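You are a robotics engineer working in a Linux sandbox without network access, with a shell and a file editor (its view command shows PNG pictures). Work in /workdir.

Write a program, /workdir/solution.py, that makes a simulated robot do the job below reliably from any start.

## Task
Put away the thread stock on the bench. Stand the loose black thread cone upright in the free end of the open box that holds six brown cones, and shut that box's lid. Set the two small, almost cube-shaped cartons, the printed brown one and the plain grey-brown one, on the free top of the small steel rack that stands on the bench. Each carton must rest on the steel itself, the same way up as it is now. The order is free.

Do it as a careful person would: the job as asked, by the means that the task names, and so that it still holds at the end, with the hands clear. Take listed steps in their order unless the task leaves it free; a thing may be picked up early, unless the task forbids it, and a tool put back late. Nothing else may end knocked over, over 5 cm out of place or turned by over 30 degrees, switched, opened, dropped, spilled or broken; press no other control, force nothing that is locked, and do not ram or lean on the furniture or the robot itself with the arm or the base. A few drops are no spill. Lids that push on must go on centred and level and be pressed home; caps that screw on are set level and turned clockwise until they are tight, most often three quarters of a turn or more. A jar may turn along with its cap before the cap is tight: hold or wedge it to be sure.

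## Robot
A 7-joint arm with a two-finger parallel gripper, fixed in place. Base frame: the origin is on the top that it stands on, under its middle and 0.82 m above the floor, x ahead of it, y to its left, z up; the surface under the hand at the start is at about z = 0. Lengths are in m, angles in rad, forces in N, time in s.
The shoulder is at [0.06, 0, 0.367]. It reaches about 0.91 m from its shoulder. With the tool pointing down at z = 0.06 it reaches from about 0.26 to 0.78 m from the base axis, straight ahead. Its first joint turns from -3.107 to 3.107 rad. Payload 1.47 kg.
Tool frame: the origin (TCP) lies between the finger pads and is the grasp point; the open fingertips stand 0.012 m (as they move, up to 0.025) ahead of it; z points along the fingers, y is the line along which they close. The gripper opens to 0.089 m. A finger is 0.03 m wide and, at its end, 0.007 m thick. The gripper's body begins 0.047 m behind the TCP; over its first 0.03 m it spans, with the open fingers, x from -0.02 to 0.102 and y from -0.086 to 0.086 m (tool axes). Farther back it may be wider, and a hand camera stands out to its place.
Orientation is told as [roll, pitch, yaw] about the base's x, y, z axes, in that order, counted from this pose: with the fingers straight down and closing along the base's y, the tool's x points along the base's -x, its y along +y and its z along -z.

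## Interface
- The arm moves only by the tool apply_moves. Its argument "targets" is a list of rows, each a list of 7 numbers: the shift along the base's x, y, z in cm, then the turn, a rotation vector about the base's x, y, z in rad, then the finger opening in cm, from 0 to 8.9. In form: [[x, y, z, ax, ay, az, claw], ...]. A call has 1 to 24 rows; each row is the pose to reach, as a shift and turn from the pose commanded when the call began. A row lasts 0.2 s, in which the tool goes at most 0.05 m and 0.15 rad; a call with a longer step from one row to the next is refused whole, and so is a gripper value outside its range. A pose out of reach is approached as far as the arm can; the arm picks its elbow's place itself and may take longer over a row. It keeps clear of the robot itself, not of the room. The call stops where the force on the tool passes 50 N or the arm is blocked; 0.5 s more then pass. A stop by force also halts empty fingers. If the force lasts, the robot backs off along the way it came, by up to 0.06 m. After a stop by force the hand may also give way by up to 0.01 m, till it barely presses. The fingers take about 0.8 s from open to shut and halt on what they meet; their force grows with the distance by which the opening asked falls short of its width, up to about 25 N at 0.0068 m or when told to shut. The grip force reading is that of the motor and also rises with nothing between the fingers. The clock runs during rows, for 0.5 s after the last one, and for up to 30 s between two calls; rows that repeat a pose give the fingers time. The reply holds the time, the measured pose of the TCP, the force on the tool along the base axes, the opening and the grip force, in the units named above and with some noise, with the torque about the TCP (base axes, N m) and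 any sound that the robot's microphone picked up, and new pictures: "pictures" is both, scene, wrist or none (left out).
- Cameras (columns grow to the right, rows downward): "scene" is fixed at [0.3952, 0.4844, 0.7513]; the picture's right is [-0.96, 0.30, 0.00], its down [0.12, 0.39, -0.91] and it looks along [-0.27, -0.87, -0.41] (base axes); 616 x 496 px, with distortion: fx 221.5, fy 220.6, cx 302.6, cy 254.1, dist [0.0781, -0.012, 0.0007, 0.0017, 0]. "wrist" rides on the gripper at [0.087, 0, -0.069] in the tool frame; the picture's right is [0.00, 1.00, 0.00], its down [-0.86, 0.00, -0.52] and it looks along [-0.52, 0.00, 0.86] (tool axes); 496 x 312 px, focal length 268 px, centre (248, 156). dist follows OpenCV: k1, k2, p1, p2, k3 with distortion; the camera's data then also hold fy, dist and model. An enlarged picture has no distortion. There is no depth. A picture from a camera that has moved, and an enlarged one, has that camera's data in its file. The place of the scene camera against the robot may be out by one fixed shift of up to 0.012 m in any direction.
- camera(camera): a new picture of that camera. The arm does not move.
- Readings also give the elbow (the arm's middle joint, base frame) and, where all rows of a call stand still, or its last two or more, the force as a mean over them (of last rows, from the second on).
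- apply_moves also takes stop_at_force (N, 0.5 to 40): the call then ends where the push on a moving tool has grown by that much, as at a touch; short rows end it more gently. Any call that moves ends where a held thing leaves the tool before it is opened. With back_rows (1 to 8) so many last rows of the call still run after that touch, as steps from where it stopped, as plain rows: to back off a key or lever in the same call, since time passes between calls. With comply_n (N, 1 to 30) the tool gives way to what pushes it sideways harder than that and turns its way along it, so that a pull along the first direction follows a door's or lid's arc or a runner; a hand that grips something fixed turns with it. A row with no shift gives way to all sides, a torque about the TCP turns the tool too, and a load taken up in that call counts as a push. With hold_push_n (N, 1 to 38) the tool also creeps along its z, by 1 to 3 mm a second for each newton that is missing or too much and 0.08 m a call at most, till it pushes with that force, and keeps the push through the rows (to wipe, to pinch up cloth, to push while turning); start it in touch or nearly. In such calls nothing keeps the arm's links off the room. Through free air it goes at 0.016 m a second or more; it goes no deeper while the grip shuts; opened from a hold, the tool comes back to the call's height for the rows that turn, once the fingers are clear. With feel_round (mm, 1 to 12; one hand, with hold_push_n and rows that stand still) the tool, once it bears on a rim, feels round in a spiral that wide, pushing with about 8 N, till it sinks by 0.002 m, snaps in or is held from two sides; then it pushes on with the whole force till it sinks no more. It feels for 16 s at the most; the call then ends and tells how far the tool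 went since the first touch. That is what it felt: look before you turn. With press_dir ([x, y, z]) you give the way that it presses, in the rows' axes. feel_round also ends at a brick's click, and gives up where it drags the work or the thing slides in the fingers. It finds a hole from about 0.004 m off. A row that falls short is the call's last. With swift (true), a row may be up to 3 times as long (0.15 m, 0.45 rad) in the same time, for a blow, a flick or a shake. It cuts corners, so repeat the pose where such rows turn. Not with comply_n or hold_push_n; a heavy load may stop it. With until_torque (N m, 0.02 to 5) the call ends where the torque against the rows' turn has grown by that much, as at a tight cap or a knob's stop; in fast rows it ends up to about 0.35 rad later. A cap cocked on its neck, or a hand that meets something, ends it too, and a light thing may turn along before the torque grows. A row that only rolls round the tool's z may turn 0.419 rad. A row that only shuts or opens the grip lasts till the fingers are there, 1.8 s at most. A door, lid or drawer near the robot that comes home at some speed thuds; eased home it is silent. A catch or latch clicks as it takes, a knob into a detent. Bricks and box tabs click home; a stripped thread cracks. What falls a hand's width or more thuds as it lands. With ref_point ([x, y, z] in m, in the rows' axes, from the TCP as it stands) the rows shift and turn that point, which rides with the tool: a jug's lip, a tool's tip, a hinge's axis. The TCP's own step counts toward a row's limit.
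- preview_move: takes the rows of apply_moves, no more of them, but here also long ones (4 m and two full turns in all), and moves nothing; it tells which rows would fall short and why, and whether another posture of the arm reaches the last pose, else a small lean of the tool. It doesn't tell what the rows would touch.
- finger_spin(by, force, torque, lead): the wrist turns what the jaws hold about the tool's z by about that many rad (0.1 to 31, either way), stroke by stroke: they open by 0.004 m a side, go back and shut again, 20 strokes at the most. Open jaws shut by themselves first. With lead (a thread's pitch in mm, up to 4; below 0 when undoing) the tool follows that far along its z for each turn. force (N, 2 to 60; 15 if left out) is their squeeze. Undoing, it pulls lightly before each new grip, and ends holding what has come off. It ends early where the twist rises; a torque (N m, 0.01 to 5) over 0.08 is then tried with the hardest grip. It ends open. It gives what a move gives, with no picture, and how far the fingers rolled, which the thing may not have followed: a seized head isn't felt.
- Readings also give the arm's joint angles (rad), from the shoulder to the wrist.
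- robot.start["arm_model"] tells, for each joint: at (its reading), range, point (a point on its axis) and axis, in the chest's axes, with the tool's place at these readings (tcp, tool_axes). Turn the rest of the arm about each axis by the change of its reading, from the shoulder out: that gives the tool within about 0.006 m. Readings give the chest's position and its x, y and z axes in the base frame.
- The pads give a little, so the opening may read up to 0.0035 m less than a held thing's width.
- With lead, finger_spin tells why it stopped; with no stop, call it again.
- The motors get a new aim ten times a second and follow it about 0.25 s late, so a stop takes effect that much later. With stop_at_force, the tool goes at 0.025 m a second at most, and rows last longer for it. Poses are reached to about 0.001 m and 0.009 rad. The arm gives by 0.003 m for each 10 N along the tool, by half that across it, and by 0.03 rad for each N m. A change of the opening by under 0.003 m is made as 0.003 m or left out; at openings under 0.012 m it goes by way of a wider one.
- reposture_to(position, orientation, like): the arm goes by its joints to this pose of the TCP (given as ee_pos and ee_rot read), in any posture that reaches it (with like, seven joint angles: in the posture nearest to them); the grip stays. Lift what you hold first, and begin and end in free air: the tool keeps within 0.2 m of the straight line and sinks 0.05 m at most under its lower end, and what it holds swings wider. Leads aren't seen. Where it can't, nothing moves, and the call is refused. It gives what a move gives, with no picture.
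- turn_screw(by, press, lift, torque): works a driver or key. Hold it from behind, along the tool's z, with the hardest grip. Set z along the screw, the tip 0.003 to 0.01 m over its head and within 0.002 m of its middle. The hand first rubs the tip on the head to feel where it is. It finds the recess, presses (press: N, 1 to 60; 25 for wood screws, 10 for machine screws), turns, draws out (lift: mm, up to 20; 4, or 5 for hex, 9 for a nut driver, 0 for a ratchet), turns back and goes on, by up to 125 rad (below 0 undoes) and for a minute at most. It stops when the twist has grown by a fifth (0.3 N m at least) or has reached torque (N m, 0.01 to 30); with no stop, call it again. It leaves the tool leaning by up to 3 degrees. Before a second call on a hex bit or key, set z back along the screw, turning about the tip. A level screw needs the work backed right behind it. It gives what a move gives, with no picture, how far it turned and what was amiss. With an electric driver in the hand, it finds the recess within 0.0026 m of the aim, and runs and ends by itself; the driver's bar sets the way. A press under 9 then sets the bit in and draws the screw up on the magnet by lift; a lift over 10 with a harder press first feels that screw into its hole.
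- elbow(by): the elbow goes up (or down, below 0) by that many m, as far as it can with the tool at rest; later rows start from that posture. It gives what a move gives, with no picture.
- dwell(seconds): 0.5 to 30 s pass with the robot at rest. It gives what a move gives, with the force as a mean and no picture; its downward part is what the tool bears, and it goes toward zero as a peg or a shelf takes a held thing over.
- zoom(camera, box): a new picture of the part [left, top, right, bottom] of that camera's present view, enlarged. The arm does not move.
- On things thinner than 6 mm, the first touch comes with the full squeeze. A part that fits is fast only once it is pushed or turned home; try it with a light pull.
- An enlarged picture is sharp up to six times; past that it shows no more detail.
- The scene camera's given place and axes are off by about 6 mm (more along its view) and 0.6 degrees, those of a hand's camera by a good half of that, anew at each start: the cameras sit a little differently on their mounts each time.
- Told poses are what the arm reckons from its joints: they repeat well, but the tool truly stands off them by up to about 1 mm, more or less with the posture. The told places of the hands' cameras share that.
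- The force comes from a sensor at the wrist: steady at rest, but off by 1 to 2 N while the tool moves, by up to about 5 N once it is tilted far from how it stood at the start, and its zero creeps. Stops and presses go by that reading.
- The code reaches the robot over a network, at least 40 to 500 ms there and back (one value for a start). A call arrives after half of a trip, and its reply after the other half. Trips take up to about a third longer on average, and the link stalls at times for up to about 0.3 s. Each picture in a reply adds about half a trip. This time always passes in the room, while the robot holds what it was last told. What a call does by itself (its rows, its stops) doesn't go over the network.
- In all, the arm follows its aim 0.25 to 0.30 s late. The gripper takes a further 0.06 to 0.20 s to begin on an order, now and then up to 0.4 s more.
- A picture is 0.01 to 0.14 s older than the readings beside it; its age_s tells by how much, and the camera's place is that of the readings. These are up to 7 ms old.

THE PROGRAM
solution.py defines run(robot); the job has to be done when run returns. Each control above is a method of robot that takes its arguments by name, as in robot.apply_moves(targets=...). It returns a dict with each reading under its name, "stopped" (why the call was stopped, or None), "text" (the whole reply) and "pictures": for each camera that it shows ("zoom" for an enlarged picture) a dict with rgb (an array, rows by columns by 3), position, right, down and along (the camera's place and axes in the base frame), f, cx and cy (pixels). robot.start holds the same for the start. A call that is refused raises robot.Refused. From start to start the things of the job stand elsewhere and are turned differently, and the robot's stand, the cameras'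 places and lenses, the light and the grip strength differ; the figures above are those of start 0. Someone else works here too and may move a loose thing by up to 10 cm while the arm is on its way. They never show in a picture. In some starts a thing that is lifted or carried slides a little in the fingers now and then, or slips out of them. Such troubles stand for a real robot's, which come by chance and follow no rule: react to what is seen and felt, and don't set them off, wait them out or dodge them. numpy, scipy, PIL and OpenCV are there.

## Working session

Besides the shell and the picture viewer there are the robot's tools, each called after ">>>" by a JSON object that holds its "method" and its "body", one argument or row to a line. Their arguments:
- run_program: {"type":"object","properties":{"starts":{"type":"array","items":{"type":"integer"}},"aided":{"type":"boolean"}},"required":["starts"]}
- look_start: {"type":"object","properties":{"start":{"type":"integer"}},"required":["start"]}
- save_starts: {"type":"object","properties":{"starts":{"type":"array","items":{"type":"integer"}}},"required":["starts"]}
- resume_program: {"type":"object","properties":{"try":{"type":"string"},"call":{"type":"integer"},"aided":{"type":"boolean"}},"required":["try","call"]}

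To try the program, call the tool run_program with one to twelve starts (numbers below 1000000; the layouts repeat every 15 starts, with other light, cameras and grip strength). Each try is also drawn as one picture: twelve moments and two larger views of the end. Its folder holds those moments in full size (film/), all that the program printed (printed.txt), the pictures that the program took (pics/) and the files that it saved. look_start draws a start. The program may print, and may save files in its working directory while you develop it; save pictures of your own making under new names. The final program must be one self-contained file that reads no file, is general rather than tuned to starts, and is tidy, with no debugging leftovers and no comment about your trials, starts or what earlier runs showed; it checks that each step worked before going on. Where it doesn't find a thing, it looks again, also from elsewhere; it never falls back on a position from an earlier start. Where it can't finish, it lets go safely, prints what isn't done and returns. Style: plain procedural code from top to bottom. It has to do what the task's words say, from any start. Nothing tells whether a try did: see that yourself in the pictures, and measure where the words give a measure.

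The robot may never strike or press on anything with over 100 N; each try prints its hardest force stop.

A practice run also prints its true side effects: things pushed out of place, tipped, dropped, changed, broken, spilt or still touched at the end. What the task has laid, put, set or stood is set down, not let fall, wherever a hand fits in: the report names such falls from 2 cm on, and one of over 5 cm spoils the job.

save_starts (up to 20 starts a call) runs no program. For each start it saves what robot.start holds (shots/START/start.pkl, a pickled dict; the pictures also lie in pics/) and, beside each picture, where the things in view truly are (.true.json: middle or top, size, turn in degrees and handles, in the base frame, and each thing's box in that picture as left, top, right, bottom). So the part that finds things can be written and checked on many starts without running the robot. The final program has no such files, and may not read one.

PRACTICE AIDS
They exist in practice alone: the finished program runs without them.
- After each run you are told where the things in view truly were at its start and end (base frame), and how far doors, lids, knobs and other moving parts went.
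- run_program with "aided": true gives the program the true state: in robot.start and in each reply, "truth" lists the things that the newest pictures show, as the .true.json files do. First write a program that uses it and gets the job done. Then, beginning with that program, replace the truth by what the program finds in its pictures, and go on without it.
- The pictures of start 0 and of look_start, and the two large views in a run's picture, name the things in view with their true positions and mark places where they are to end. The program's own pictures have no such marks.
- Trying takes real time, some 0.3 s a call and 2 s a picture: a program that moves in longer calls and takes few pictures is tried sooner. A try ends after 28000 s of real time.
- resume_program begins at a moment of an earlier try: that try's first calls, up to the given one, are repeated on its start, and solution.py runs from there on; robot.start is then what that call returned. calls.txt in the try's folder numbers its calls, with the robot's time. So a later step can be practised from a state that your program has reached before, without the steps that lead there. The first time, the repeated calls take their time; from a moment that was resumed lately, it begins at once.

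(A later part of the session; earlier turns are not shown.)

```bash
cd /workdir; cat dev/p5.py | head -330
```

```text
# ---------------------------------------------------------------- surveying

def look_from(job, poses):
    """Views from those of these poses that the hand can take up in free air."""
    fields, views = obstacles(job["scene"]), []
    set_opening(job, 0.0)
    for pose in map(into_reach, poses):
        if clearance(fields, hand_points(0.0), pose) >= 0.02:
            travel(job, pose)
            views.append(look(job))
    if len(views) < 3:
        raise Setback("there is no room to look from")
    return views


def sweep(job, low, high):
    """Views down on the bench along two arcs between these bearings, from other places each time."""
    low, high = np.clip([low, high], *BEARING_RANGE)
    angles = np.linspace(low, high, int(np.ceil((high - low) / 0.3)) + 1 + job["surveys"] // 3)
    places = [(SWING_RADII[1], angle, -np.pi / 2) for angle in angles] + [(0.28, angle, np.pi / 2) for angle in angles[::-1]]
    z = 0.565 - 0.015 * job["surveys"]
    return look_from(job, [(at_height(SHOULDER, z) + radius * level(angle), hand_axes(angle + roll, -0.4))
                           for radius, angle, roll in places])


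def look_round(job, point, variant=0):
    """Views of one place from six sides; each variant has viewpoints of its own."""
    inner = np.clip(apart(point, SHOULDER) - 0.15, 0.3, 0.52)
    z = 0.5 + max(point[2] - 0.1, 0.0) / 2 + 0.02 * (variant % 2)
    poses = []
    for outward, side in ((0.0, -1), (0.0, 0), (0.0, 1), (0.1, 1), (0.1, 0), (0.1, -1)):
        angle = np.clip(bearing(point), *BEARING_RANGE) + side * (0.12 - 0.02 * (variant % 3)) / (inner + outward)
        camera = at_height(SHOULDER, z) + (inner + outward) * level(angle)
        aim = turn(level(angle - np.pi / 2) * 0.5 * np.arctan2((point - camera) @ level(angle), z - point[2]))
        axes = aim @ hand_axes(angle + np.copysign(np.pi / 2, bearing(point)), 0.1 - CAMERA_TILT)
        poses.append((camera - axes @ CAMERA, axes))
    return look_from(job, poses)


def find_things(job, views, heights, names):
    """Note where the views show these things; None for those that they do not show."""
    scene = job["scene"]
    scene.update(dict.fromkeys(names))
    for name in names:
        if name == "rack":
            scene[name] = find_rack(views, heights)
        elif name == "box":
            scene[name] = find_box(views)
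        elif name == CONE:
            scene[name] = find_cone(views, scene)
            if scene[name] is None and name in job["last seen"]:
                scene[name] = find_lying_cone(views, scene, job["last seen"][name], 0.2, 0.65)
        else:
            scene[name] = find_carton(views, heights, scene, name)
        if scene[name]:
            job["last seen"][name] = scene[name]["top"]
            if name == CONE:
                scene["other cones"] += find_other_cones(views, scene)


def survey(job):
    """Look over the bench about the hand, on later calls all of it, and map it with the things not yet found."""
    scene, here = job["scene"], bearing(job["pose"][0])
    missing = [name for name in THINGS if scene[name] is None]
    job["surveys"] += 1
    low, high = (here - 1.25, here + 1.25) if job["surveys"] == 1 else BEARING_RANGE
    views = sweep(job, low, high)
    job["mount"] = calibrate(views, job["mount"])
    find_things(job, views, measure_heights(views), [name for name in missing if name in ("rack", "box")])
    if scene["rack"] and not low + 0.5 < bearing(scene["rack"]["top"]) < high - 0.5:
        views += sweep(job, *(bearing(scene["rack"]["top"]) + np.array([-0.6, 0.6])))
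    if scene["box"] and ("box" in missing or CONE in missing):
        views += look_round(job, scene["box"]["top"], job["surveys"] - 1)
    heights = measure_heights(views)
    scene["bench"], scene["bare spots"] = bench_colour(views, heights), bare_spots(heights)
    find_things(job, views, heights, missing)
    scene["clutter"] = clutter_heights(scene, heights)


def look_again(job, names, variant):
    """Find these things anew about the places where they were last."""
    names = [name for name in names if name in job["last seen"]]
    views = [view for name in names for view in look_round(job, job["last seen"][name], variant)]
    if views:
        find_things(job, views, measure_heights(views), names)


def locate(job, names):
    """Make sure that the places of these things are known."""
    for _ in range(2):
        if job["surveys"] < SURVEYS and not all(job["scene"][name] for name in names):
            survey(job)
    for name in names:
        if job["scene"][name] is None:
            raise Setback(f"the {name} was not found")


def confirm_outline(view, thing, outlines):
    """The thing's top as a close view shows it, if it still stands where it was found."""
    here = find_rectangle([view], thing["top"], outlines, 0.008, thing["angle"], 0.1)
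    anywhere = fit_rectangle([view], thing["top"], np.radians(np.arange(0, 180, 3)), outlines, 0.1, 0.0015)
    if here["score"] < max(0.25, anywhere["score"] - 0.05):
        raise Setback("it does not stand where it should")
    return here


def confirm_tube(view, top, reach):
    """The top of the cone's tube as a close view shows it, if it stands within reach of this place."""
    tubes = [point for point, _ in find_tubes([view], make_grid(top, reach + 0.025, 0.0005), top[2], True)
             if apart(point, top) < reach]
    if not tubes:
        raise Setback(f"the {CONE} does not stand where it should")
    return tubes[0]


def confirm_cone(job, view):
    """The cone's top as a close view shows it, if it still stands or lies where it was found."""
    cone = job["scene"][CONE]
    if not is_lying(cone):
        return confirm_tube(view, cone["top"], 0.012)
    seen = find_lying_cone([view], job["scene"], cone["top"], 0.02, 0.4)
    if seen is None or abs(np.sin(seen["angle"] - cone["angle"])) > 0.25:
        raise Setback(f"the {CONE} does not lie where it should")
    across = level(cone["angle"] + np.pi / 2)
    return cone["top"] + across * ((seen["top"] - cone["top"]) @ across)


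# ---------------------------------------------------------------- choosing hand poses

def rating(job, fields, points, poses):
    """How well these poses suit: their clearance, less what they ask of the arm; under HOPELESS if they will not do."""
    twist, bend, roll = posture(poses[0])[4:]
    strain = max(6 * overreach(pose) + 0.2 * overreach(pose, 0.025) for pose in poses)
    strain += 0.001 * abs(roll) + 0.02 * max(0.0, abs(roll) - EASY_ROLL) + 0.02 * max(0.0, abs(twist) - 1.6)
    strain += 0.05 * np.hypot(*poses[0][1][:2, 2]) * max(0.0, 0.4 - bend)
    strain += 0.02 * sum(np.linalg.norm(poses[0][0] - point) < 0.015 and np.linalg.norm(poses[0][1] - axes) < 0.3
                         for point, axes in job["failed poses"])
    room = min(clearance(fields, points, pose) for pose in poses) if strain < 0.2 else -1.0
    return (min(room, 0.016) if room >= 0 else -0.06) + 0.1 * room - strain


def with_ways(pose):
    """A grasp, with the way to it along the fingers and the way straight up from it."""
    return [backed(pose, d) for d in np.linspace(0, 0.15, 7)] + [shifted(pose, UP * d) for d in (0.04, 0.08, 0.13)]


def best_of(job, fields, points, options):
    """(rating, pose) of the best of these (pose, handicap)."""
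    return max(((rating(job, fields, points, with_ways(pose)) - handicap, pose) for pose, handicap in options),
               key=lambda option: option[0])


def in_hand(pose, points):
    return (points - pose[0]) @ pose[1]


def carton_points(carton, size, depth):
    """Points on a block of this size from a carton's top down to this depth."""
    points = block_points((-size[0] / 2, -size[1] / 2, -depth), (size[0] / 2, size[1] / 2, 0.0), 0.012)
    return carton["top"] + points @ turn(UP * carton["angle"]).T


def cone_points(cone):
    """Points on the black cone as it stands or lies."""
    points = np.array([radius * level(angle) + UP * (z - CONE_HEIGHT / 2) for angle in np.arange(12) * np.pi / 6
                       for z, radius in ((0.0, CONE_RADIUS), (0.035, 0.019), (0.072, 0.016), (CONE_HEIGHT, TUBE_RADIUS))])
    if is_lying(cone):
        return at_height(cone["top"], LYING_HEIGHT) + points @ turn(level(cone["angle"] + np.pi / 2) * LYING_TILT).T
    return cone["top"] + points - UP * CONE_HEIGHT / 2


def is_lying(cone):
    return "angle" in cone


def lean_of(pose):
    return np.arcsin(-pose[1][2, 0])


def cone_grip_point(top):
    return top - UP * (CONE_HEIGHT - CONE_GRASP_HEIGHT)


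def plan_cone_grasp(job, fields, lean):
    point = cone_grip_point(job["scene"][CONE]["top"])
    return best_of(job, fields, hand_points(CONE_OPENING),
                   [((point, hand_axes(heading, lean)), 0.0) for heading in np.radians(np.arange(0, 360, 15))])


def plan_cone_place(job, fields, lean):
    box = job["scene"]["box"]
    middle = at_height(box["top"], BOX_FLOOR + CONE_GRASP_HEIGHT) + box["free_way"] * np.mean(box["free_span"])
    return best_of(job, fields, hand_points(CONE_OPENING),
                   [((middle + box["front"] * shift, hand_axes(heading_of(box["front"]) + angle, lean)),
                     0.1 * abs(shift) + 0.0005 * abs(angle))
                    for shift in (0.0, 0.007, 0.014) for angle in np.radians(np.arange(-180, 180, 15))])


def plan_cone(job):
    """(rating, grasp) that suits both the cone's place and the box; the hand keeps its lean between them."""
    fields = obstacles(job["scene"], CONE)
    plans = []
    for lean in np.arange(-0.5, 0.51, 0.1):
        (taking, grasp), (putting, _) = plan_cone_grasp(job, fields, lean), plan_cone_place(job, fields, lean)
        plans.append((min(taking, putting) + 0.2 * (taking + putting) - 0.004 * abs(lean), grasp))
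    return max(plans, key=lambda plan: plan[0])


def plan_cone_rescue(job):
    """(rating, grasp, lean to set it down with) for a cone that lies or is too far off to go straight into the box."""
    cone, fields = job["scene"][CONE], obstacles(job["scene"], CONE)
    if not is_lying(cone):
        return max(((*plan_cone_grasp(job, fields, lean), lean) for lean in np.arange(-0.8, 0.61, 0.1)), key=lambda plan: plan[0])
    plans, axis = [], level(cone["angle"])
    fingers = np.vstack([hand_points(CONE_WIDTH), hand_points(LYING_OPENING)])
    for side, lean, cant in product((1, -1), np.arange(-1.05, 0.66, 0.1), (0.0, -0.15, 0.15, -0.25, 0.25, -0.35, 0.35)):
        axes, up = turn(axis * cant) @ hand_axes(heading_of(side * axis), lean), turn(axis * cant) @ UP
        above = (0.0045 - (fingers @ axes[2]).min() - LYING_HEIGHT) / up[2]
        grasp = at_height(cone["top"], LYING_HEIGHT) + up * above, axes
        score = rating(job, fields, hand_points(LYING_OPENING), with_ways(grasp)) - 0.02 * abs(cant) - 0.004 * abs(lean)
        upright = lean - side * LYING_TILT
        release = np.clip(upright, -1.0, 0.6)
        if above < 0.023:
            rights = abs(upright - release) < 0.15
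            plans.append((score + 0.03 * rights, grasp, release if rights else lean))
    return max(plans, key=lambda plan: plan[0])


def plan_cone_parking(job, lean):
    """A pose with this lean that sets the held cone on a wide bare part of the bench, handy for the next grasp."""
    scene, points = job["scene"], job["held"]["own points"]
    fields, hand = obstacles(scene, CONE), hand_points(LYING_OPENING)
    z = -(points @ hand_axes(0.0, lean)[2]).min()
    spots = sorted(((0.3 * apart(spot, scene["box"]["top"]) - room, spot) for spot, room in scene["bare spots"]
                    if 0.4 < apart(spot, SHOULDER) < 0.62 and BEARING_RANGE[0] < bearing(spot) < BEARING_RANGE[1]),
                   key=lambda spot: spot[0])
    if not spots:
        raise Setback("there is no bare spot on the bench")
    options = []
    for (crowding, spot), heading in product(spots[:16], np.radians(np.arange(0, 360, 20))):
        axis, handicap = hand_axes(heading, lean) @ (points[3::4] - points[::4]).mean(0), 0.02 * crowding
        if axis[2] < CONE_HEIGHT / 2:
            handicap -= rating(job, fields, hand, with_ways((at_height(spot, 0.04), hand_axes(heading_of(axis), 0.55))))
        options.append(((at_height(spot, z), hand_axes(heading, lean)), handicap))
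    around = block_points((-0.05, -0.05, 0.03 - z), (0.05, 0.05, 0.05 - z), 0.02) @ hand_axes(0.0, lean)
    return best_of(job, fields, np.vstack([hand, around]), options)[1]


def carton_opening(name):
    return min(OPEN, CARTONS[name]["size"][1] + 0.013)


def way_in(grasp, sidestep):
    """The stations on the way to a grasp; a sidestep leads in under the rack's edge."""
    outside = shifted(grasp, sidestep)
    return [backed(outside, 0.15), backed(outside, 0.075)] + [backed(grasp, 0.07)] * bool(sidestep.any()) + [grasp]


def way_out(grasp, sidestep=0.0, retreat=0.0):
    """The stations on the way up from a grasp, short if it is high already; a retreat leads out from under the rack's edge."""
    lift = 0.12 if grasp[0][2] < 0.25 else SLIDE + 0.025
    return [shifted(grasp, shift) for shift in (UP * 0.02, UP * 0.02 + sidestep, UP * lift + sidestep + retreat)]


def between(stations):
    """The stations of a way that keeps its orientation, with poses in between."""
    return [(point, a[1]) for a, b in zip(stations, stations[1:])
            for point in np.linspace(a[0], b[0], 2 + int(np.linalg.norm(b[0] - a[0]) / 0.025))]


def plan_retreat(rack, fields, points):
    """The least shift after which these points rise past the rack's edge."""
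    shifts = [way * distance for distance in np.arange(0.0, 0.08, 0.01) for way in (rack["front"], rack["open_way"])]
    return max(shifts, key=lambda shift: min(0.01, *(clearance(fields, points, (shift + UP * z, np.eye(3)))
                                                     for z in np.arange(0.12, 0.33, 0.04))))


def carton_holds(carton, leans=(0.0,), shifts=(0.0,), depths=(CARTON_GRASP_DEPTH,), cants=(0.0,)):
    """(pose, handicap) of holds across a carton's narrow way; the best are upright, in its middle and deep."""
    return [((carton["top"] + level(heading) * shift + UP * (TOP_SAG - depth), turn(level(heading) * cant) @ hand_axes(heading, lean)),
             0.012 * abs(lean) + 0.4 * abs(shift) + 0.4 * (CARTON_GRASP_DEPTH - depth) + 0.06 * abs(cant))
            for heading, lean, shift, depth, cant in product(carton["angle"] + np.array([0, np.pi]), leans, shifts, depths, cants)]


def plan_carton(job, name):
    """(rating, grasp, sidestep, retreat) for lifting a carton."""
    kind, carton, rack = CARTONS[name], job["scene"][name], job["scene"]["rack"]
    fields, hand = obstacles(job["scene"], name), hand_points(carton_opening(name))
    core, plans = carton_points(carton, np.array(kind["size"]) - 0.02, 0.05), []
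    for sidestep in np.outer(SIDESTEPS, rack["front"]):
        retreat = plan_retreat(rack, fields, carton_points(carton, kind["size"], 0.05) + sidestep)
        for grasp, handicap in carton_holds(carton, np.arange(-0.5, 0.51, 0.1), np.arange(-0.02, 0.021, 0.01)):
            way = [grasp] + way_out(grasp, sidestep, retreat)
            way.append(shifted(way[-1], UP * max(0.0, rack["top"][2] + 0.05 - way[-1][0][2])))
            score = min(rating(job, fields, hand, between(way_in(grasp, sidestep)[::-1])),
                        rating(job, fields, np.vstack([hand, in_hand(grasp, core)]), between(way)))
            plans.append((score - handicap - 0.1 * np.linalg.norm(sidestep), grasp, sidestep, retreat))
        if max(plan[0] for plan in plans) > 0.005:
            break
    return max(plans, key=lambda plan: plan[0])


def plan_carton_drag(job, name):
    """(rating, pinch, sidestep, shift) for a carton in a nook: any light hold, and a way along the bench to more room."""
    carton, rack = job["scene"][name], job["scene"]["rack"]
    fields, hand = obstacles(job["scene"], name), hand_points(carton_opening(name))
    holds = carton_holds(carton, np.arange(-0.75, 0.76, 0.15), np.arange(-0.048, 0.049, 0.016), (0.0, 0.012), np.arange(-0.2, 0.21, 0.1))
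    score, pinch, sidestep = max(
        ((rating(job, fields, hand, between(way_in(pinch, sidestep)[::-1])) - handicap / 4, pinch, sidestep)
         for pinch, handicap in holds if clearance(fields, hand, pinch) >= 0 for sidestep in np.outer(SIDESTEPS, rack["front"])),
        key=lambda plan: plan[0], default=(-1.0, holds[0][0], None))
    load = np.vstack([hand, in_hand(pinch, carton_points(carton, np.array(CARTONS[name]["size"]) - 0.008, 0.05))])
    drags = []
    for shift in (level(angle) * distance for angle in np.arange(24) * np.pi / 12 for distance in (0.02, 0.04, 0.07, 0.1)):
        end = shifted(pinch, shift)
        dragging = min(rating(job, fields, load, between([pinch, end])[1:]), rating(job, fields, hand, between([end, backed(end, 0.1)])))
        lifting, _ = best_of(job, fields, hand, carton_holds(carton | {"top": carton["top"] + shift}, (0.0, -0.3, 0.3)))
        drags.append((2 * min(dragging, 0.0) + lifting - 0.05 * np.linalg.norm(shift), shift))
    dragging, shift = max(drags, key=lambda drag: drag[0])
    return min(score, dragging / 2), pinch, sidestep, shift


def plan_carton_place(job, name):
    """(pose, carton's top) for the held carton on the rack: at the back if that is free, else in front."""
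    kind, rack, grasp = CARTONS[name], job["scene"]["rack"], job["held"]["grasp"]
    carton = job["scene"][name]
    points = np.vstack([hand_points(carton_opening(name)), in_hand(grasp, carton_points(carton, kind["size"], 0.05))])
    offset = (grasp[0] - carton["top"]) @ grasp[1]
```

```bash
cd /workdir; cat dev/p5.py | tail -n +331
```

```text
    tops = [rack["top"] + rack["front"] * slot + rack["open_way"] * 0.008 + UP * (kind["height"] - TOP_SAG) for slot in RACK_SLOTS]
    turns = [hand_axes(heading_of(side * rack["open_way"]), lean_of(grasp)) for side in (1, -1)]
    _, place = best_of(job, obstacles(job["scene"], name), points,
                       [((top + axes @ offset, axes), 0.025 * number + 0.002 * np.linalg.norm(axes - grasp[1]))
                        for number, top in enumerate(tops) for axes in turns])
    return place, place[0] - place[1] @ offset


def plan_lid_sweep(job):
    """The path on which the shut fingertips swing the lid over, from behind it to the box's rim."""
    box = job["scene"]["box"]
    fields = obstacles(job["scene"] | {"box": None})
    angles = np.linspace(min(box["lid"] + 0.45, 2.35), 0.2, 16)
    tips = [on_lid(box, angle + 0.1, 0.085) - box["front"] * 0.012 * np.sin(angle) for angle in angles]
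    tips = [tips[0] - box["front"] * 0.02] + tips[1:-1] + [on_lid(box, 0.0, 0.085) + UP * 0.028]
    paths = []
    for shift in (0.0, -0.04, 0.04, -0.08, 0.08):
        for lean in np.arange(-0.4, 0.41, 0.1):
            for side in (1, -1):
                axes = turn(level(bearing(box["top"]) + np.pi / 2) * lean) @ hand_axes(heading_of(side * box["front"]))
                path = [backed((tip + box["free_way"] * shift, axes), fingertip_reach(0.0)) for tip in tips]
                path = [shifted(path[0], UP * 0.08)] + path
                score = rating(job, fields, hand_points(0.0), path[:2] + path[5::4] + [shifted(path[-1], -UP * 0.03)])
                paths.append((score - 0.05 * abs(shift) - 0.02 * abs(lean) + 0.002 * side, path))
    return max(paths, key=lambda path: path[0])[1]


# ---------------------------------------------------------------- the job

def reach_to(job, station):
    """Go on toward a grasp, stopping at the first touch, and remember the way back."""
    job["way back"].insert(0, job["pose"])
    move(job, [station], 0.025, stop_at_force=4)


def take_up(job, name, width, squeeze, points, way):
    """Close on a thing of this width and shape, check that it is held and lift it along this way."""
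    grasp, opening = job["pose"], job["opening"]
    set_opening(job, width - squeeze)
    job["held"] = {"name": name, "least width": width - 0.012, "opening": opening, "grasp": grasp, "way": way,
                   "own points": in_hand(grasp, points), "points": in_hand(grasp, np.vstack([points, points - UP * SLIDE]))}
    check_grip(job)
    move(job, way, 0.08)
    job["way back"] = []


def let_go(job):
    """Open the fingers as wide as they came and rise from the thing."""
    held, job["held"] = job["held"], None
    job["last seen"][held["name"]] = job["pose"][0]
    set_opening(job, held["opening"])
    move(job, [shifted(job["pose"], UP * 0.07)], 0.05)


def set_down(job, place):
    """Lower what is held by touch until it stands at this pose, and let go."""
    touched = feel_down(job, place[0][2] - 0.018, 3)
    if not touched or job["pose"][0][2] > place[0][2] + SLIDE + 0.005:
        job["failed poses"].append(place)
        raise Setback(f"the {job['held']['name']} did not come to rest at the expected height")
    let_go(job)


def confirm_box(job, view):
    """Check the box's place in a close view; returns by how much it had to be corrected."""
    box = job["scene"]["box"]
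    shift = confirm_outline(view, box, box_outlines())["top"] - box["top"]
    box["top"] = box["top"] + shift
    return shift


def take_cone(job, grasp):
    cone, job["grasp tried"] = job["scene"][CONE], [grasp]
    set_opening(job, LYING_OPENING if is_lying(cone) else CONE_OPENING)
    travel(job, backed(grasp, 0.15))
    for distance in (0.07, 0.0):
        top = confirm_cone(job, look(job))
        grasp, cone["top"] = shifted(grasp, top - cone["top"]), top
        reach_to(job, backed(grasp, distance))
    take_up(job, CONE, CONE_WIDTH, 0.018, cone_points(cone), way_out(job["pose"]))


def rescue_cone(job):
    """Bring the cone to a bare part of the bench, upright if the grasp allows it, and find it there."""
    score, grasp, lean = plan_cone_rescue(job)
    if score < HOPELESS:
        raise Setback(f"no grasp reaches the {CONE}")
    take_cone(job, grasp)
    place = plan_cone_parking(job, lean)
    travel(job, shifted(place, UP * (SLIDE + 0.04)))
    set_down(job, place)
    look_again(job, (CONE,), 0)
    locate(job, (CONE,))


def stow_cone(job):
    """Stand the black cone in the free end of the box."""
    scene = job["scene"]
    locate(job, ("box", CONE))
    for _ in range(3):
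        score, grasp = (-1.0, None) if is_lying(scene[CONE]) else plan_cone(job)
        if score > HOPELESS / 2:
            break
        if in_free_end(scene["box"], scene[CONE]["top"]) and not is_lying(scene[CONE]):
            return
        rescue_cone(job)
    else:
        raise Setback(f"no grasp takes the {CONE} into the box")
    take_cone(job, grasp)

    _, place = plan_cone_place(job, obstacles(scene, CONE), lean_of(grasp))
    travel(job, shifted(place, UP * 0.15))
    place = shifted(place, confirm_box(job, look(job)))
    move(job, [shifted(place, UP * 0.135)], 0.08)
    set_down(job, place)
    move(job, [shifted(place, UP * 0.11), backed(shifted(place, UP * 0.05), 0.1)], 0.08)
    view = look(job)
    confirm_box(job, view)
    scene[CONE]["top"] = confirm_tube(view, at_height(place[0], BOX_FLOOR + CONE_HEIGHT), 0.02)


def shut_lid(job):
    """Swing the lid over and press it home."""
    box = job["scene"]["box"]
    path = plan_lid_sweep(job)
    set_opening(job, 0.0)
    travel(job, path[0])
    move(job, path[1:2], 0.025, stop_at_force=4)
    move(job, path[2:], 0.05)
    tip_drop = -(hand_points(0.0) @ path[-1][1].T)[:, 2].min()
    for force in (15, 25, 38):
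        touched = feel_down(job, BOX_RIM + tip_drop - 0.02, force)
        if job["pose"][0][2] - tip_drop < BOX_RIM + 0.004:
            break
    move(job, [shifted(job["pose"], UP * 0.05), backed(shifted(job["pose"], UP * 0.05), 0.08)], 0.08)
    views = [look(job)]
    move(job, [shifted(job["pose"], box["free_way"] * 0.06)], 0.1)
    views.append(look(job))
    z, _ = surface_height(views, on_lid(box, 0.0, 0.09), box["angle"], (0.22, 0.02), 0.015)
    if not touched or z > BOX_RIM + 0.006:
        raise Setback("the lid is not down")
    box["lid"] = 0.0


def rests_on_rack(scene, name):
    carton, rack = scene[name], scene["rack"]
    return (abs(carton["top"][2] - CARTONS[name]["height"] - rack["top"][2]) < 0.01
            and all(within(rack, RACK_FREE_SIZE, corner) for corner in corners(carton["top"], carton["angle"], CARTONS[name]["size"])))


def reach_carton(job, name, grasp, sidestep):
    """Bring the open fingers round a carton, correcting the grasp by close views."""
    carton, job["grasp tried"] = job["scene"][name], [grasp]
    set_opening(job, carton_opening(name))
    travel(job, way_in(grasp, sidestep)[0])
    for station in range(1, len(way_in(grasp, sidestep))):
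        seen = confirm_outline(look(job), carton, CARTONS[name]["outlines"])
        correction = turn(UP * (seen["angle"] - carton["angle"]))
        grasp = seen["top"] + correction @ (grasp[0] - carton["top"]), correction @ grasp[1]
        carton.update(seen)
        reach_to(job, way_in(grasp, sidestep)[station])


def drag_carton(job, name):
    """Draw a carton out of a nook along the bench, if any hold reaches it, and find it again."""
    score, pinch, sidestep, shift = plan_carton_drag(job, name)
    if score > HOPELESS:
        reach_carton(job, name, pinch, sidestep)
        set_opening(job, CARTONS[name]["size"][1] - CARTON_SQUEEZE)
        follow(job, [shifted(job["pose"], shift + UP * 0.002)], 0.025, stop_at_force=8)
        job["way back"], job["last seen"][name] = [], job["pose"][0]
        set_opening(job, carton_opening(name))
        move(job, [backed(job["pose"], 0.1)], 0.025, stop_at_force=8)
        look_again(job, (name,), 0)
        locate(job, (name,))


def leave_nook(job):
    """Carry the load aside, low and level, to where it can rise without cramping the arm."""
    fields, points = surroundings(job)
    room = min(0.01, clearance(fields, points, shifted(job["pose"], UP * 0.02)))
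    for distance, angle in product(np.arange(0.02, 0.3, 0.02), np.arange(24) * np.pi / 12):
        way = [shifted(job["pose"], UP * 0.02), shifted(job["pose"], UP * 0.02 + level(angle) * distance)]
        if not cramping(way[1]) and all(clearance(fields, points, pose) >= room >= 0 and not overreach(pose)
                                        for pose in between(way + [shifted(way[1], UP * 0.2)])):
            move(job, way, 0.13)
            return


def shelve_carton(job, name):
    """Set a carton on the rack's free top."""
    scene, kind = job["scene"], CARTONS[name]
    locate(job, ("rack", name))
    score, grasp, sidestep, retreat = plan_carton(job, name)
    if score < HOPELESS:
        if rests_on_rack(scene, name):
            return
        drag_carton(job, name)
        _, grasp, sidestep, retreat = plan_carton(job, name)
    carton = scene[name]
    reach_carton(job, name, grasp, sidestep)
    take_up(job, name, kind["size"][1], CARTON_SQUEEZE, carton_points(carton, kind["size"], kind["height"]),
            way_out(job["pose"], sidestep, retreat))
    if cramping(job["pose"]) > 0.015:
        leave_nook(job)

    place, top = plan_carton_place(job, name)
    travel(job, shifted(place, UP * (SLIDE + 0.025)))
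    set_down(job, place)
    move(job, [backed(shifted(place, UP * 0.04), 0.08)], 0.08)
    carton.update(top=top, angle=heading_of(place[1][:, 0]))
    carton.update(confirm_outline(look(job), carton, kind["outlines"]))


def clear_hand(job):
    """After a setback: draw back, and return what is held to where it stood."""
    way, job["way back"] = job["way back"], []
    follow(job, way or [into_reach(shifted(job["pose"], UP * (0.03 if job["held"] else 0.1)))], 0.025, stop_at_force=15)
    if job["held"]:
        _, low, high = job["held"]["way"]
        travel(job, high)
        follow(job, [low, shifted(low, -UP * 0.032)], 0.015, stop_at_force=3)
        let_go(job)


def recover(job, name, attempt):
    """Get ready to try a step anew; a box whose lid hides the cones keeps its known place."""
    clear_hand(job)
    box = job["scene"]["box"]
    look_again(job, {CONE: ("box", CONE), LID: ("box",)}.get(name, (name,)), attempt)
    if name == LID and (job["scene"]["box"] is None or apart(job["scene"]["box"]["top"], box["top"]) > 0.15):
        job["scene"]["box"], job["last seen"]["box"] = box, box["top"]


def persist(job, name, step, *arguments):
    """Carry out a step, anew after each setback; returns whether it got done."""
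    troubles = Setback, job["robot"].Refused
    for attempt in range(TRIES):
        job["grasp tried"] = []
        try:
            if attempt:
                recover(job, name, attempt)
            step(job, *arguments)
            return True
        except troubles as trouble:
            print(f"{name}: {trouble}")
    with suppress(*troubles):
        clear_hand(job)
    with suppress(*troubles):
        if job["held"]:
            feel_down(job, 0.03, 3)
            let_go(job)
    return False


def easier_first(job):
    """The cartons' names; taking the one with more room first makes room for the other."""
    scene = job["scene"]
    return sorted(CARTONS, key=lambda name: -plan_carton(job, name)[0] if scene[name] and scene["rack"] else 2.0)


def run(robot):
    scene = dict.fromkeys(THINGS) | {"other cones": [], "bare spots": [], "clutter": np.zeros(ROOM["shape"], np.float32)}
    job = {"robot": robot, "scene": scene, "opening": OPEN, "mount": np.zeros(6), "held": None,
           "surveys": 0, "last seen": {}, "way back": [], "grasp tried": [], "failed poses": []}
    record(job, robot.start)

    done = {CONE: persist(job, CONE, stow_cone)}
    done[LID] = done[CONE] and persist(job, LID, shut_lid)
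    for name in easier_first(job):
        done[name] = persist(job, name, shelve_carton, name)

    with suppress(Setback, robot.Refused):
        follow(job, [into_reach(shifted(job["pose"], UP * 0.05))], 0.1)
    left = [name for name in done if not done[name]]
    print("Not done: " + ", ".join(left) if left else "The job is done.")
```

```bash
cd /workdir; cat dev/p1.py
```

```text
"""Put away the thread stock: the black cone into its box, the lid shut, two cartons onto the rack.

The hand camera surveys the bench from many places.  Its pictures are laid over one another on
level planes, where only what truly lies at that height comes out sharp.  This gives a height map
and the places of the things.  Grasps and paths are chosen by their clearance in that map, and each
step is checked by touch and by a new look.
"""
from contextlib import suppress
from itertools import product

import cv2
import numpy as np
from scipy import ndimage
from scipy.optimize import least_squares
from scipy.spatial.transform import Rotation, Slerp

# The robot (m).
SHOULDER = np.array([0.06, 0.0, 0.367])
WRIST_BACK, WRIST_OFFSET = 0.247, 0.076       # from the TCP to the wrist: along the tool, across it
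UPPER_ARM, FOREARM = 0.298, 0.351             # from the shoulder to the elbow, and on to the wrist
UPPER_ARM_SKEW, FOREARM_SKEW = 0.177, 0.222   # rad, between these lines and the links' axes
WRIST_RANGE = (0.14, 0.64)                    # comfortable distances from the shoulder to the wrist
PLATE_TOP, PLATE_SIZE = np.array([0.002, 0.043, 0.1]), (0.276, 0.348)   # the plate that carries the arm
CAMERA, CAMERA_TILT = np.array([0.087, 0.0, -0.069]), 0.54              # on the hand, tool frame
OPEN = 0.089
SWING_RADII = (0.32, 0.42)                    # wide swings keep within these distances from the arm's axis
FOLD_RADIUS = 0.3                             # with the wrist nearer to that axis, the elbow folds far back
EASY_ROLL = 2.6                               # rad, of the last joint
BEARING_RANGE = (-2.1, 1.5)                   # rad, for looking; farther left the arm nears the mast

# The things (m).
CONE, LID = "black cone", "lid"
CONE_HEIGHT, CONE_RADIUS = 0.083, 0.0225
CONE_GRASP_HEIGHT, CONE_WIDTH = 0.068, 0.038
CONE_OPENING, LYING_OPENING = 0.053, 0.058
LYING_HEIGHT, LYING_TILT = 0.019, 1.675       # its middle and its axis (rad from upright) when it has fallen over
TUBE_RADIUS = 0.0076
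BOX_SIZE, BOX_WALL, BOX_RIM, BOX_FLOOR = (0.26, 0.106), 0.004, 0.097, 0.003
BROWN_CONE_TOP, OTHER_CONE_TOP = 0.093, 0.107
LID_LENGTH = 0.105
RACK_FREE_SIZE, RACK_SHEET, RACK_LEG = (0.285, 0.194), 0.025, 0.024
RACK_SLOTS = (-0.038, 0.084)                  # the cartons' places, from the middle toward the front
CARTON_GRASP_DEPTH, CARTON_SQUEEZE = 0.025, 0.005
SIDESTEPS = (0.0, 0.04, 0.08)                 # how far in under the rack's edge a grasp may lead
SLIDE = 0.04                                  # a held thing may hang this much lower than it was taken
TOP_SAG = 0.004                               # a carton's top edges lie this much under its middle
CARTONS = {
    "printed brown carton": {"size": (0.11, 0.075), "height": 0.1, "outlines": ((0.109, 0.072), (0.096, 0.052)),
                             "redness": (-0.2, 0.4)},
    "plain grey carton": {"size": (0.11, 0.08), "height": 0.085, "outlines": ((0.106, 0.078),),
                          "redness": (-0.42, 0.0)},
}
THINGS = ("rack", "box", CONE, *CARTONS)

MARGINS = (0.03, 0.02, 0.014, 0.01, 0.006, 0.004, 0.002, 0.0)
ROOM = {"map": np.array([[0.002, 0.0, -1.0], [0.0, 0.002, -1.0]]), "shape": (1001, 1001), "cell": 0.002}
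HOPELESS = -0.04                              # poses rated lower collide or are out of reach
TRIES, SURVEYS = 8, 4
UP = np.array([0.0, 0.0, 1.0])
FLIP = np.diag([1.0, -1.0, -1.0])
ZERO_ORIENTATION = np.diag([-1.0, 1.0, -1.0])


# ---------------------------------------------------------------- geometry

def wrap(angle):
    return (angle + np.pi) % (2 * np.pi) - np.pi


def turn(vector):
    return Rotation.from_rotvec(vector).as_matrix()


def level(angle):
    """The level unit vector with this heading."""
    return np.array([np.cos(angle), np.sin(angle), 0.0])


def heading_of(vector):
    return np.arctan2(vector[1], vector[0])


def at_height(point, z):
    return np.array([point[0], point[1], z])


def apart(a, b):
    """The distance between two points, seen from above."""
    return np.hypot(a[0] - b[0], a[1] - b[1])


def corners(middle, angle, size):
    along, across = level(angle) * size[0] / 2, level(angle + np.pi / 2) * size[1] / 2
    return np.array([middle + i * along + j * across for i, j in ((-1, -1), (1, -1), (1, 1), (-1, 1))])


def within(thing, size, point):
    """Whether a point lies over a rectangle of this size about the thing's top."""
    return bool((abs(turn(-UP * thing["angle"]) @ (point - thing["top"]))[:2] < np.array(size) / 2).all())


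def hand_axes(heading, lean=0.0):
    """Tool axes with the camera toward the heading and the hand leaning that way by lean."""
    return turn(UP * heading) @ turn([0.0, lean, 0.0]) @ FLIP


def fingertip_reach(opening):
    return 0.025 - 0.013 * (opening / OPEN) ** 3


def finger_blocks(opening):
    """The fingers and their links as blocks (low corner, high corner) in the tool frame."""
    tip, half = fingertip_reach(opening), opening / 2
    parts = ((0.016, 0.007, 0.0, 0.04), (0.012, 0.014, 0.01, 0.04), (0.016, 0.02, 0.036, 0.06),
             (0.009, 0.034, 0.053, 0.08), (0.009, 0.051 - 0.008 * (opening / OPEN) ** 3, 0.066, 0.1))
    return [((-wide, min(side * half, side * (half + thick)), tip - far),
             (wide, max(side * half, side * (half + thick)), tip - near))
            for side in (-1, 1) for wide, thick, near, far in parts]


def block_points(low, high, step):
    """Points on the faces of a block."""
    ticks = [np.linspace(a, b, int(np.ceil((b - a) / step)) + 1) for a, b in zip(low, high)]
    points = np.stack(np.meshgrid(*ticks), -1).reshape(-1, 3)
    return points[(np.isclose(points, low) | np.isclose(points, high)).any(1)]


def hand_points(opening):
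    """Points on the outside of the hand, its camera and the wrist, in the tool frame."""
    body = (((-0.024, -0.05, -0.09), (0.024, 0.05, -0.053)), ((-0.038, -0.048, -0.16), (0.038, 0.048, -0.085)),
            ((-0.057, -0.018, -0.127), (-0.03, 0.018, -0.085)), ((0.03, -0.005, -0.13), (0.075, 0.005, -0.085)),
            ((0.07, -0.018, -0.11), (0.11, 0.018, -0.06)), ((-0.05, -0.055, -0.3), (0.05, 0.055, -0.15)))
    return np.vstack([block_points(*block, 0.008) for block in finger_blocks(opening)]
                     + [block_points(*block, 0.014) for block in body])


# ---------------------------------------------------------------- pictures

def set_mount(view, mount):
    """Correct a view's told camera place by the mount's error (shift, turn; camera axes)."""
    view["axes"] = turn(mount[3:]) @ view["told_axes"]
    view["place"] = view["told_place"] + view["told_axes"].T @ mount[:3]


def project(view, points):
    rays = (points - view["place"]) @ view["axes"].T @ view["lens"].T
    return rays[..., :2] / np.maximum(rays[..., 2:], 1e-3)


def make_view(picture, mount, hiding):
    """A picture as log brightness and two colour channels, with the parts hidden by the hand masked."""
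    log = np.log(picture["rgb"].astype(np.float32) + 12)
    mix = np.float32([[1 / 3, 1, -1], [1 / 3, 0, 2], [1 / 3, -1, -1]])
    view = {"colour": log @ mix, "told_place": np.array(picture["position"], float),
            "told_axes": Rotation.from_matrix([picture[k] for k in ("right", "down", "along")]).as_matrix(),
            "lens": np.array([[picture["f"], 0, picture["cx"] - 0.5], [0, picture["f"], picture["cy"] - 0.5], [0, 0, 1]])}
    set_mount(view, mount)
    free = np.ones(log.shape[:2], np.uint8)
    for points in hiding:
        cv2.fillConvexPoly(free, cv2.convexHull(project(view, points).clip(-2000, 2000).astype(np.int32)), 0)
    depth = cv2.distanceTransform(np.pad(free, 1), cv2.DIST_L2, 3)[1:-1, 1:-1]
    view["weight"] = np.clip((depth - 3) / 14, 0, 1) ** 2
    return view


def make_grid(middle, half_size, cell, angle=0.0):
    """A level raster; "map" takes (column, row, 1) to (x, y)."""
    shape = tuple(2 * int(np.ceil(half / cell)) + 1 for half in np.broadcast_to(half_size, 2))
    steps = turn(UP * angle)[:2, :2] * cell
    origin = np.asarray(middle)[:2] - steps @ (np.array(shape) - 1) / 2
    return {"map": np.column_stack([steps, origin]), "shape": shape, "cell": cell}


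def grid_point(grid, column, row, z):
    return np.append(grid["map"] @ [column, row, 1], z)


def grid_cells(grid, points):
    return (np.asarray(points)[..., :2] - grid["map"][:, 2]) @ np.linalg.inv(grid["map"][:, :2]).T


def homography(view, grid, z):
    rays = np.vstack([grid["map"], [0, 0, z]]) - np.outer(view["place"], [0, 0, 1])
    return view["lens"] @ view["axes"] @ rays


def lay_flat(view, image, grid, z):
    """The view's image as it would lie on the level plane at height z."""
    return cv2.warpPerspective(image, homography(view, grid, z), grid["shape"],
                               flags=cv2.INTER_LINEAR | cv2.WARP_INVERSE_MAP)


def overlay(views, grid, z):
    """The mean of the views on a level plane, and how many of them saw each cell."""
    total = sum(lay_flat(view, np.dstack([view["colour"] * view["weight"][..., None], view["weight"]]), grid, z)
                for view in views)
    return total[..., :3] / (total[..., 3:] + 1e-6), total[..., 3]


def blur(image, sigma):
    return cv2.GaussianBlur(image, (0, 0), sigma)


def texture(view):
    """The view's fine detail at an even contrast, and as a fourth channel where it is valid."""
    if "texture" not in view:
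        valid = (view["weight"] > 0.1).astype(np.float32)[..., None]
        detail = blur(view["colour"], 1.0)
        detail = (detail - blur(detail * valid, 4) / (blur(valid, 4)[..., None] + 1e-3)) * valid
        detail /= np.sqrt(blur((detail ** 2).sum(2), 3) + 0.012 ** 2)[..., None]
        view["texture"] = np.dstack([detail, valid])
    return view["texture"]


def agreement(views, grid, z, window):
    """How well the views agree about each cell if it lies at height z (1 is perfect)."""
    total = np.zeros(grid["shape"][::-1] + (4,), np.float32)
    squares = np.zeros_like(total)
    for view in views:
        layer = lay_flat(view, texture(view), grid, z)
        cv2.accumulate(layer, total)
        cv2.accumulateSquare(layer, squares)
    channels = np.float32([1, 1, 1, 0])
    own = squares @ channels
    shared = (total * total) @ channels - own
    return cv2.blur(shared, window) / (cv2.blur(own * np.maximum(total[..., 3] - 1, 0), window) + 0.15 * len(views))


def bench_matches(views, grid):
    """Patches of the bench top found in two views: (view, view, pixels, pixels) for each pair."""
    flats = [np.clip(lay_flat(view, texture(view)[..., 0].copy(), grid, 0) * 50 + 128, 0, 255).astype(np.uint8)
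             for view in views]
    masks = [cv2.erode(np.uint8(lay_flat(view, view["weight"], grid, 0) > 0.1), np.ones((25, 25))) for view in views]
    matches = []
    for i in range(len(views)):
        for j in range(i):
            shared = masks[i] & masks[j]
            here = cv2.goodFeaturesToTrack(flats[i], 100, 0.02, 12, mask=shared, blockSize=9) if shared.sum() > 15000 else None
            if here is None:
                continue
            there, found, _ = cv2.calcOpticalFlowPyrLK(flats[i], flats[j], here, None, winSize=(25, 25), maxLevel=1)
            good = [k for k in np.flatnonzero(found[:, 0] & (np.linalg.norm(here - there, axis=2)[:, 0] < 10))
                    if cv2.matchTemplate(cv2.getRectSubPix(flats[i], (25, 25), tuple(here[k, 0])),
                                         cv2.getRectSubPix(flats[j], (25, 25), tuple(there[k, 0])),
                                         cv2.TM_CCOEFF_NORMED)[0, 0] > 0.7]
            if good:
                matches.append((views[i], views[j],
                                cv2.perspectiveTransform(here[good].astype(float), homography(views[i], grid, 0))[:, 0],
                                cv2.perspectiveTransform(there[good].astype(float), homography(views[j], grid, 0))[:, 0]))
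    return matches


def on_bench(view, pixels):
    rays = np.column_stack([pixels, np.ones(len(pixels))]) @ np.linalg.inv(view["lens"]).T @ view["axes"]
    return view["place"][:2] - rays[:, :2] * view["place"][2] / rays[:, 2:]


def covered_grid(views, cell):
    """A raster over what the views show within the arm's reach."""
    places = np.array([view["place"][:2] for view in views])
    low = np.maximum(places.min(0) - 0.45, SHOULDER[:2] - 0.9)
    high = np.minimum(places.max(0) + 0.45, SHOULDER[:2] + 0.9)
    return make_grid((low + high) / 2, (high - low) / 2, cell)


def calibrate(views, mount):
    """The error of the camera's mount that makes the views agree about the bench top."""
    matches = bench_matches(views, covered_grid(views, 0.002))

    def misfit(guess):
        for view in views:
            set_mount(view, guess)
        gaps = [(on_bench(a, here) - on_bench(b, there)).ravel() / 0.001 for a, b, here, there in matches]
        return np.concatenate(gaps + [guess / np.repeat([0.005, 0.007], 3)])

    mount = least_squares(misfit, mount, loss="cauchy", f_scale=0.7, x_scale=0.003).x
    misfit(mount)
    return mount


def measure_heights(views):
    """A height map of the bench, with the views' agreement as its trust."""
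    grid = covered_grid(views, 0.004)
    height = np.zeros(grid["shape"][::-1], np.float32)
    trust = np.zeros_like(height)
    for z in np.arange(0.0, 0.4, 0.005):
        score = agreement(views, grid, z, (5, 5))
        height[score > trust] = z
        trust = np.maximum(trust, score)
    return {"grid": grid, "height": height, "trust": trust}
```

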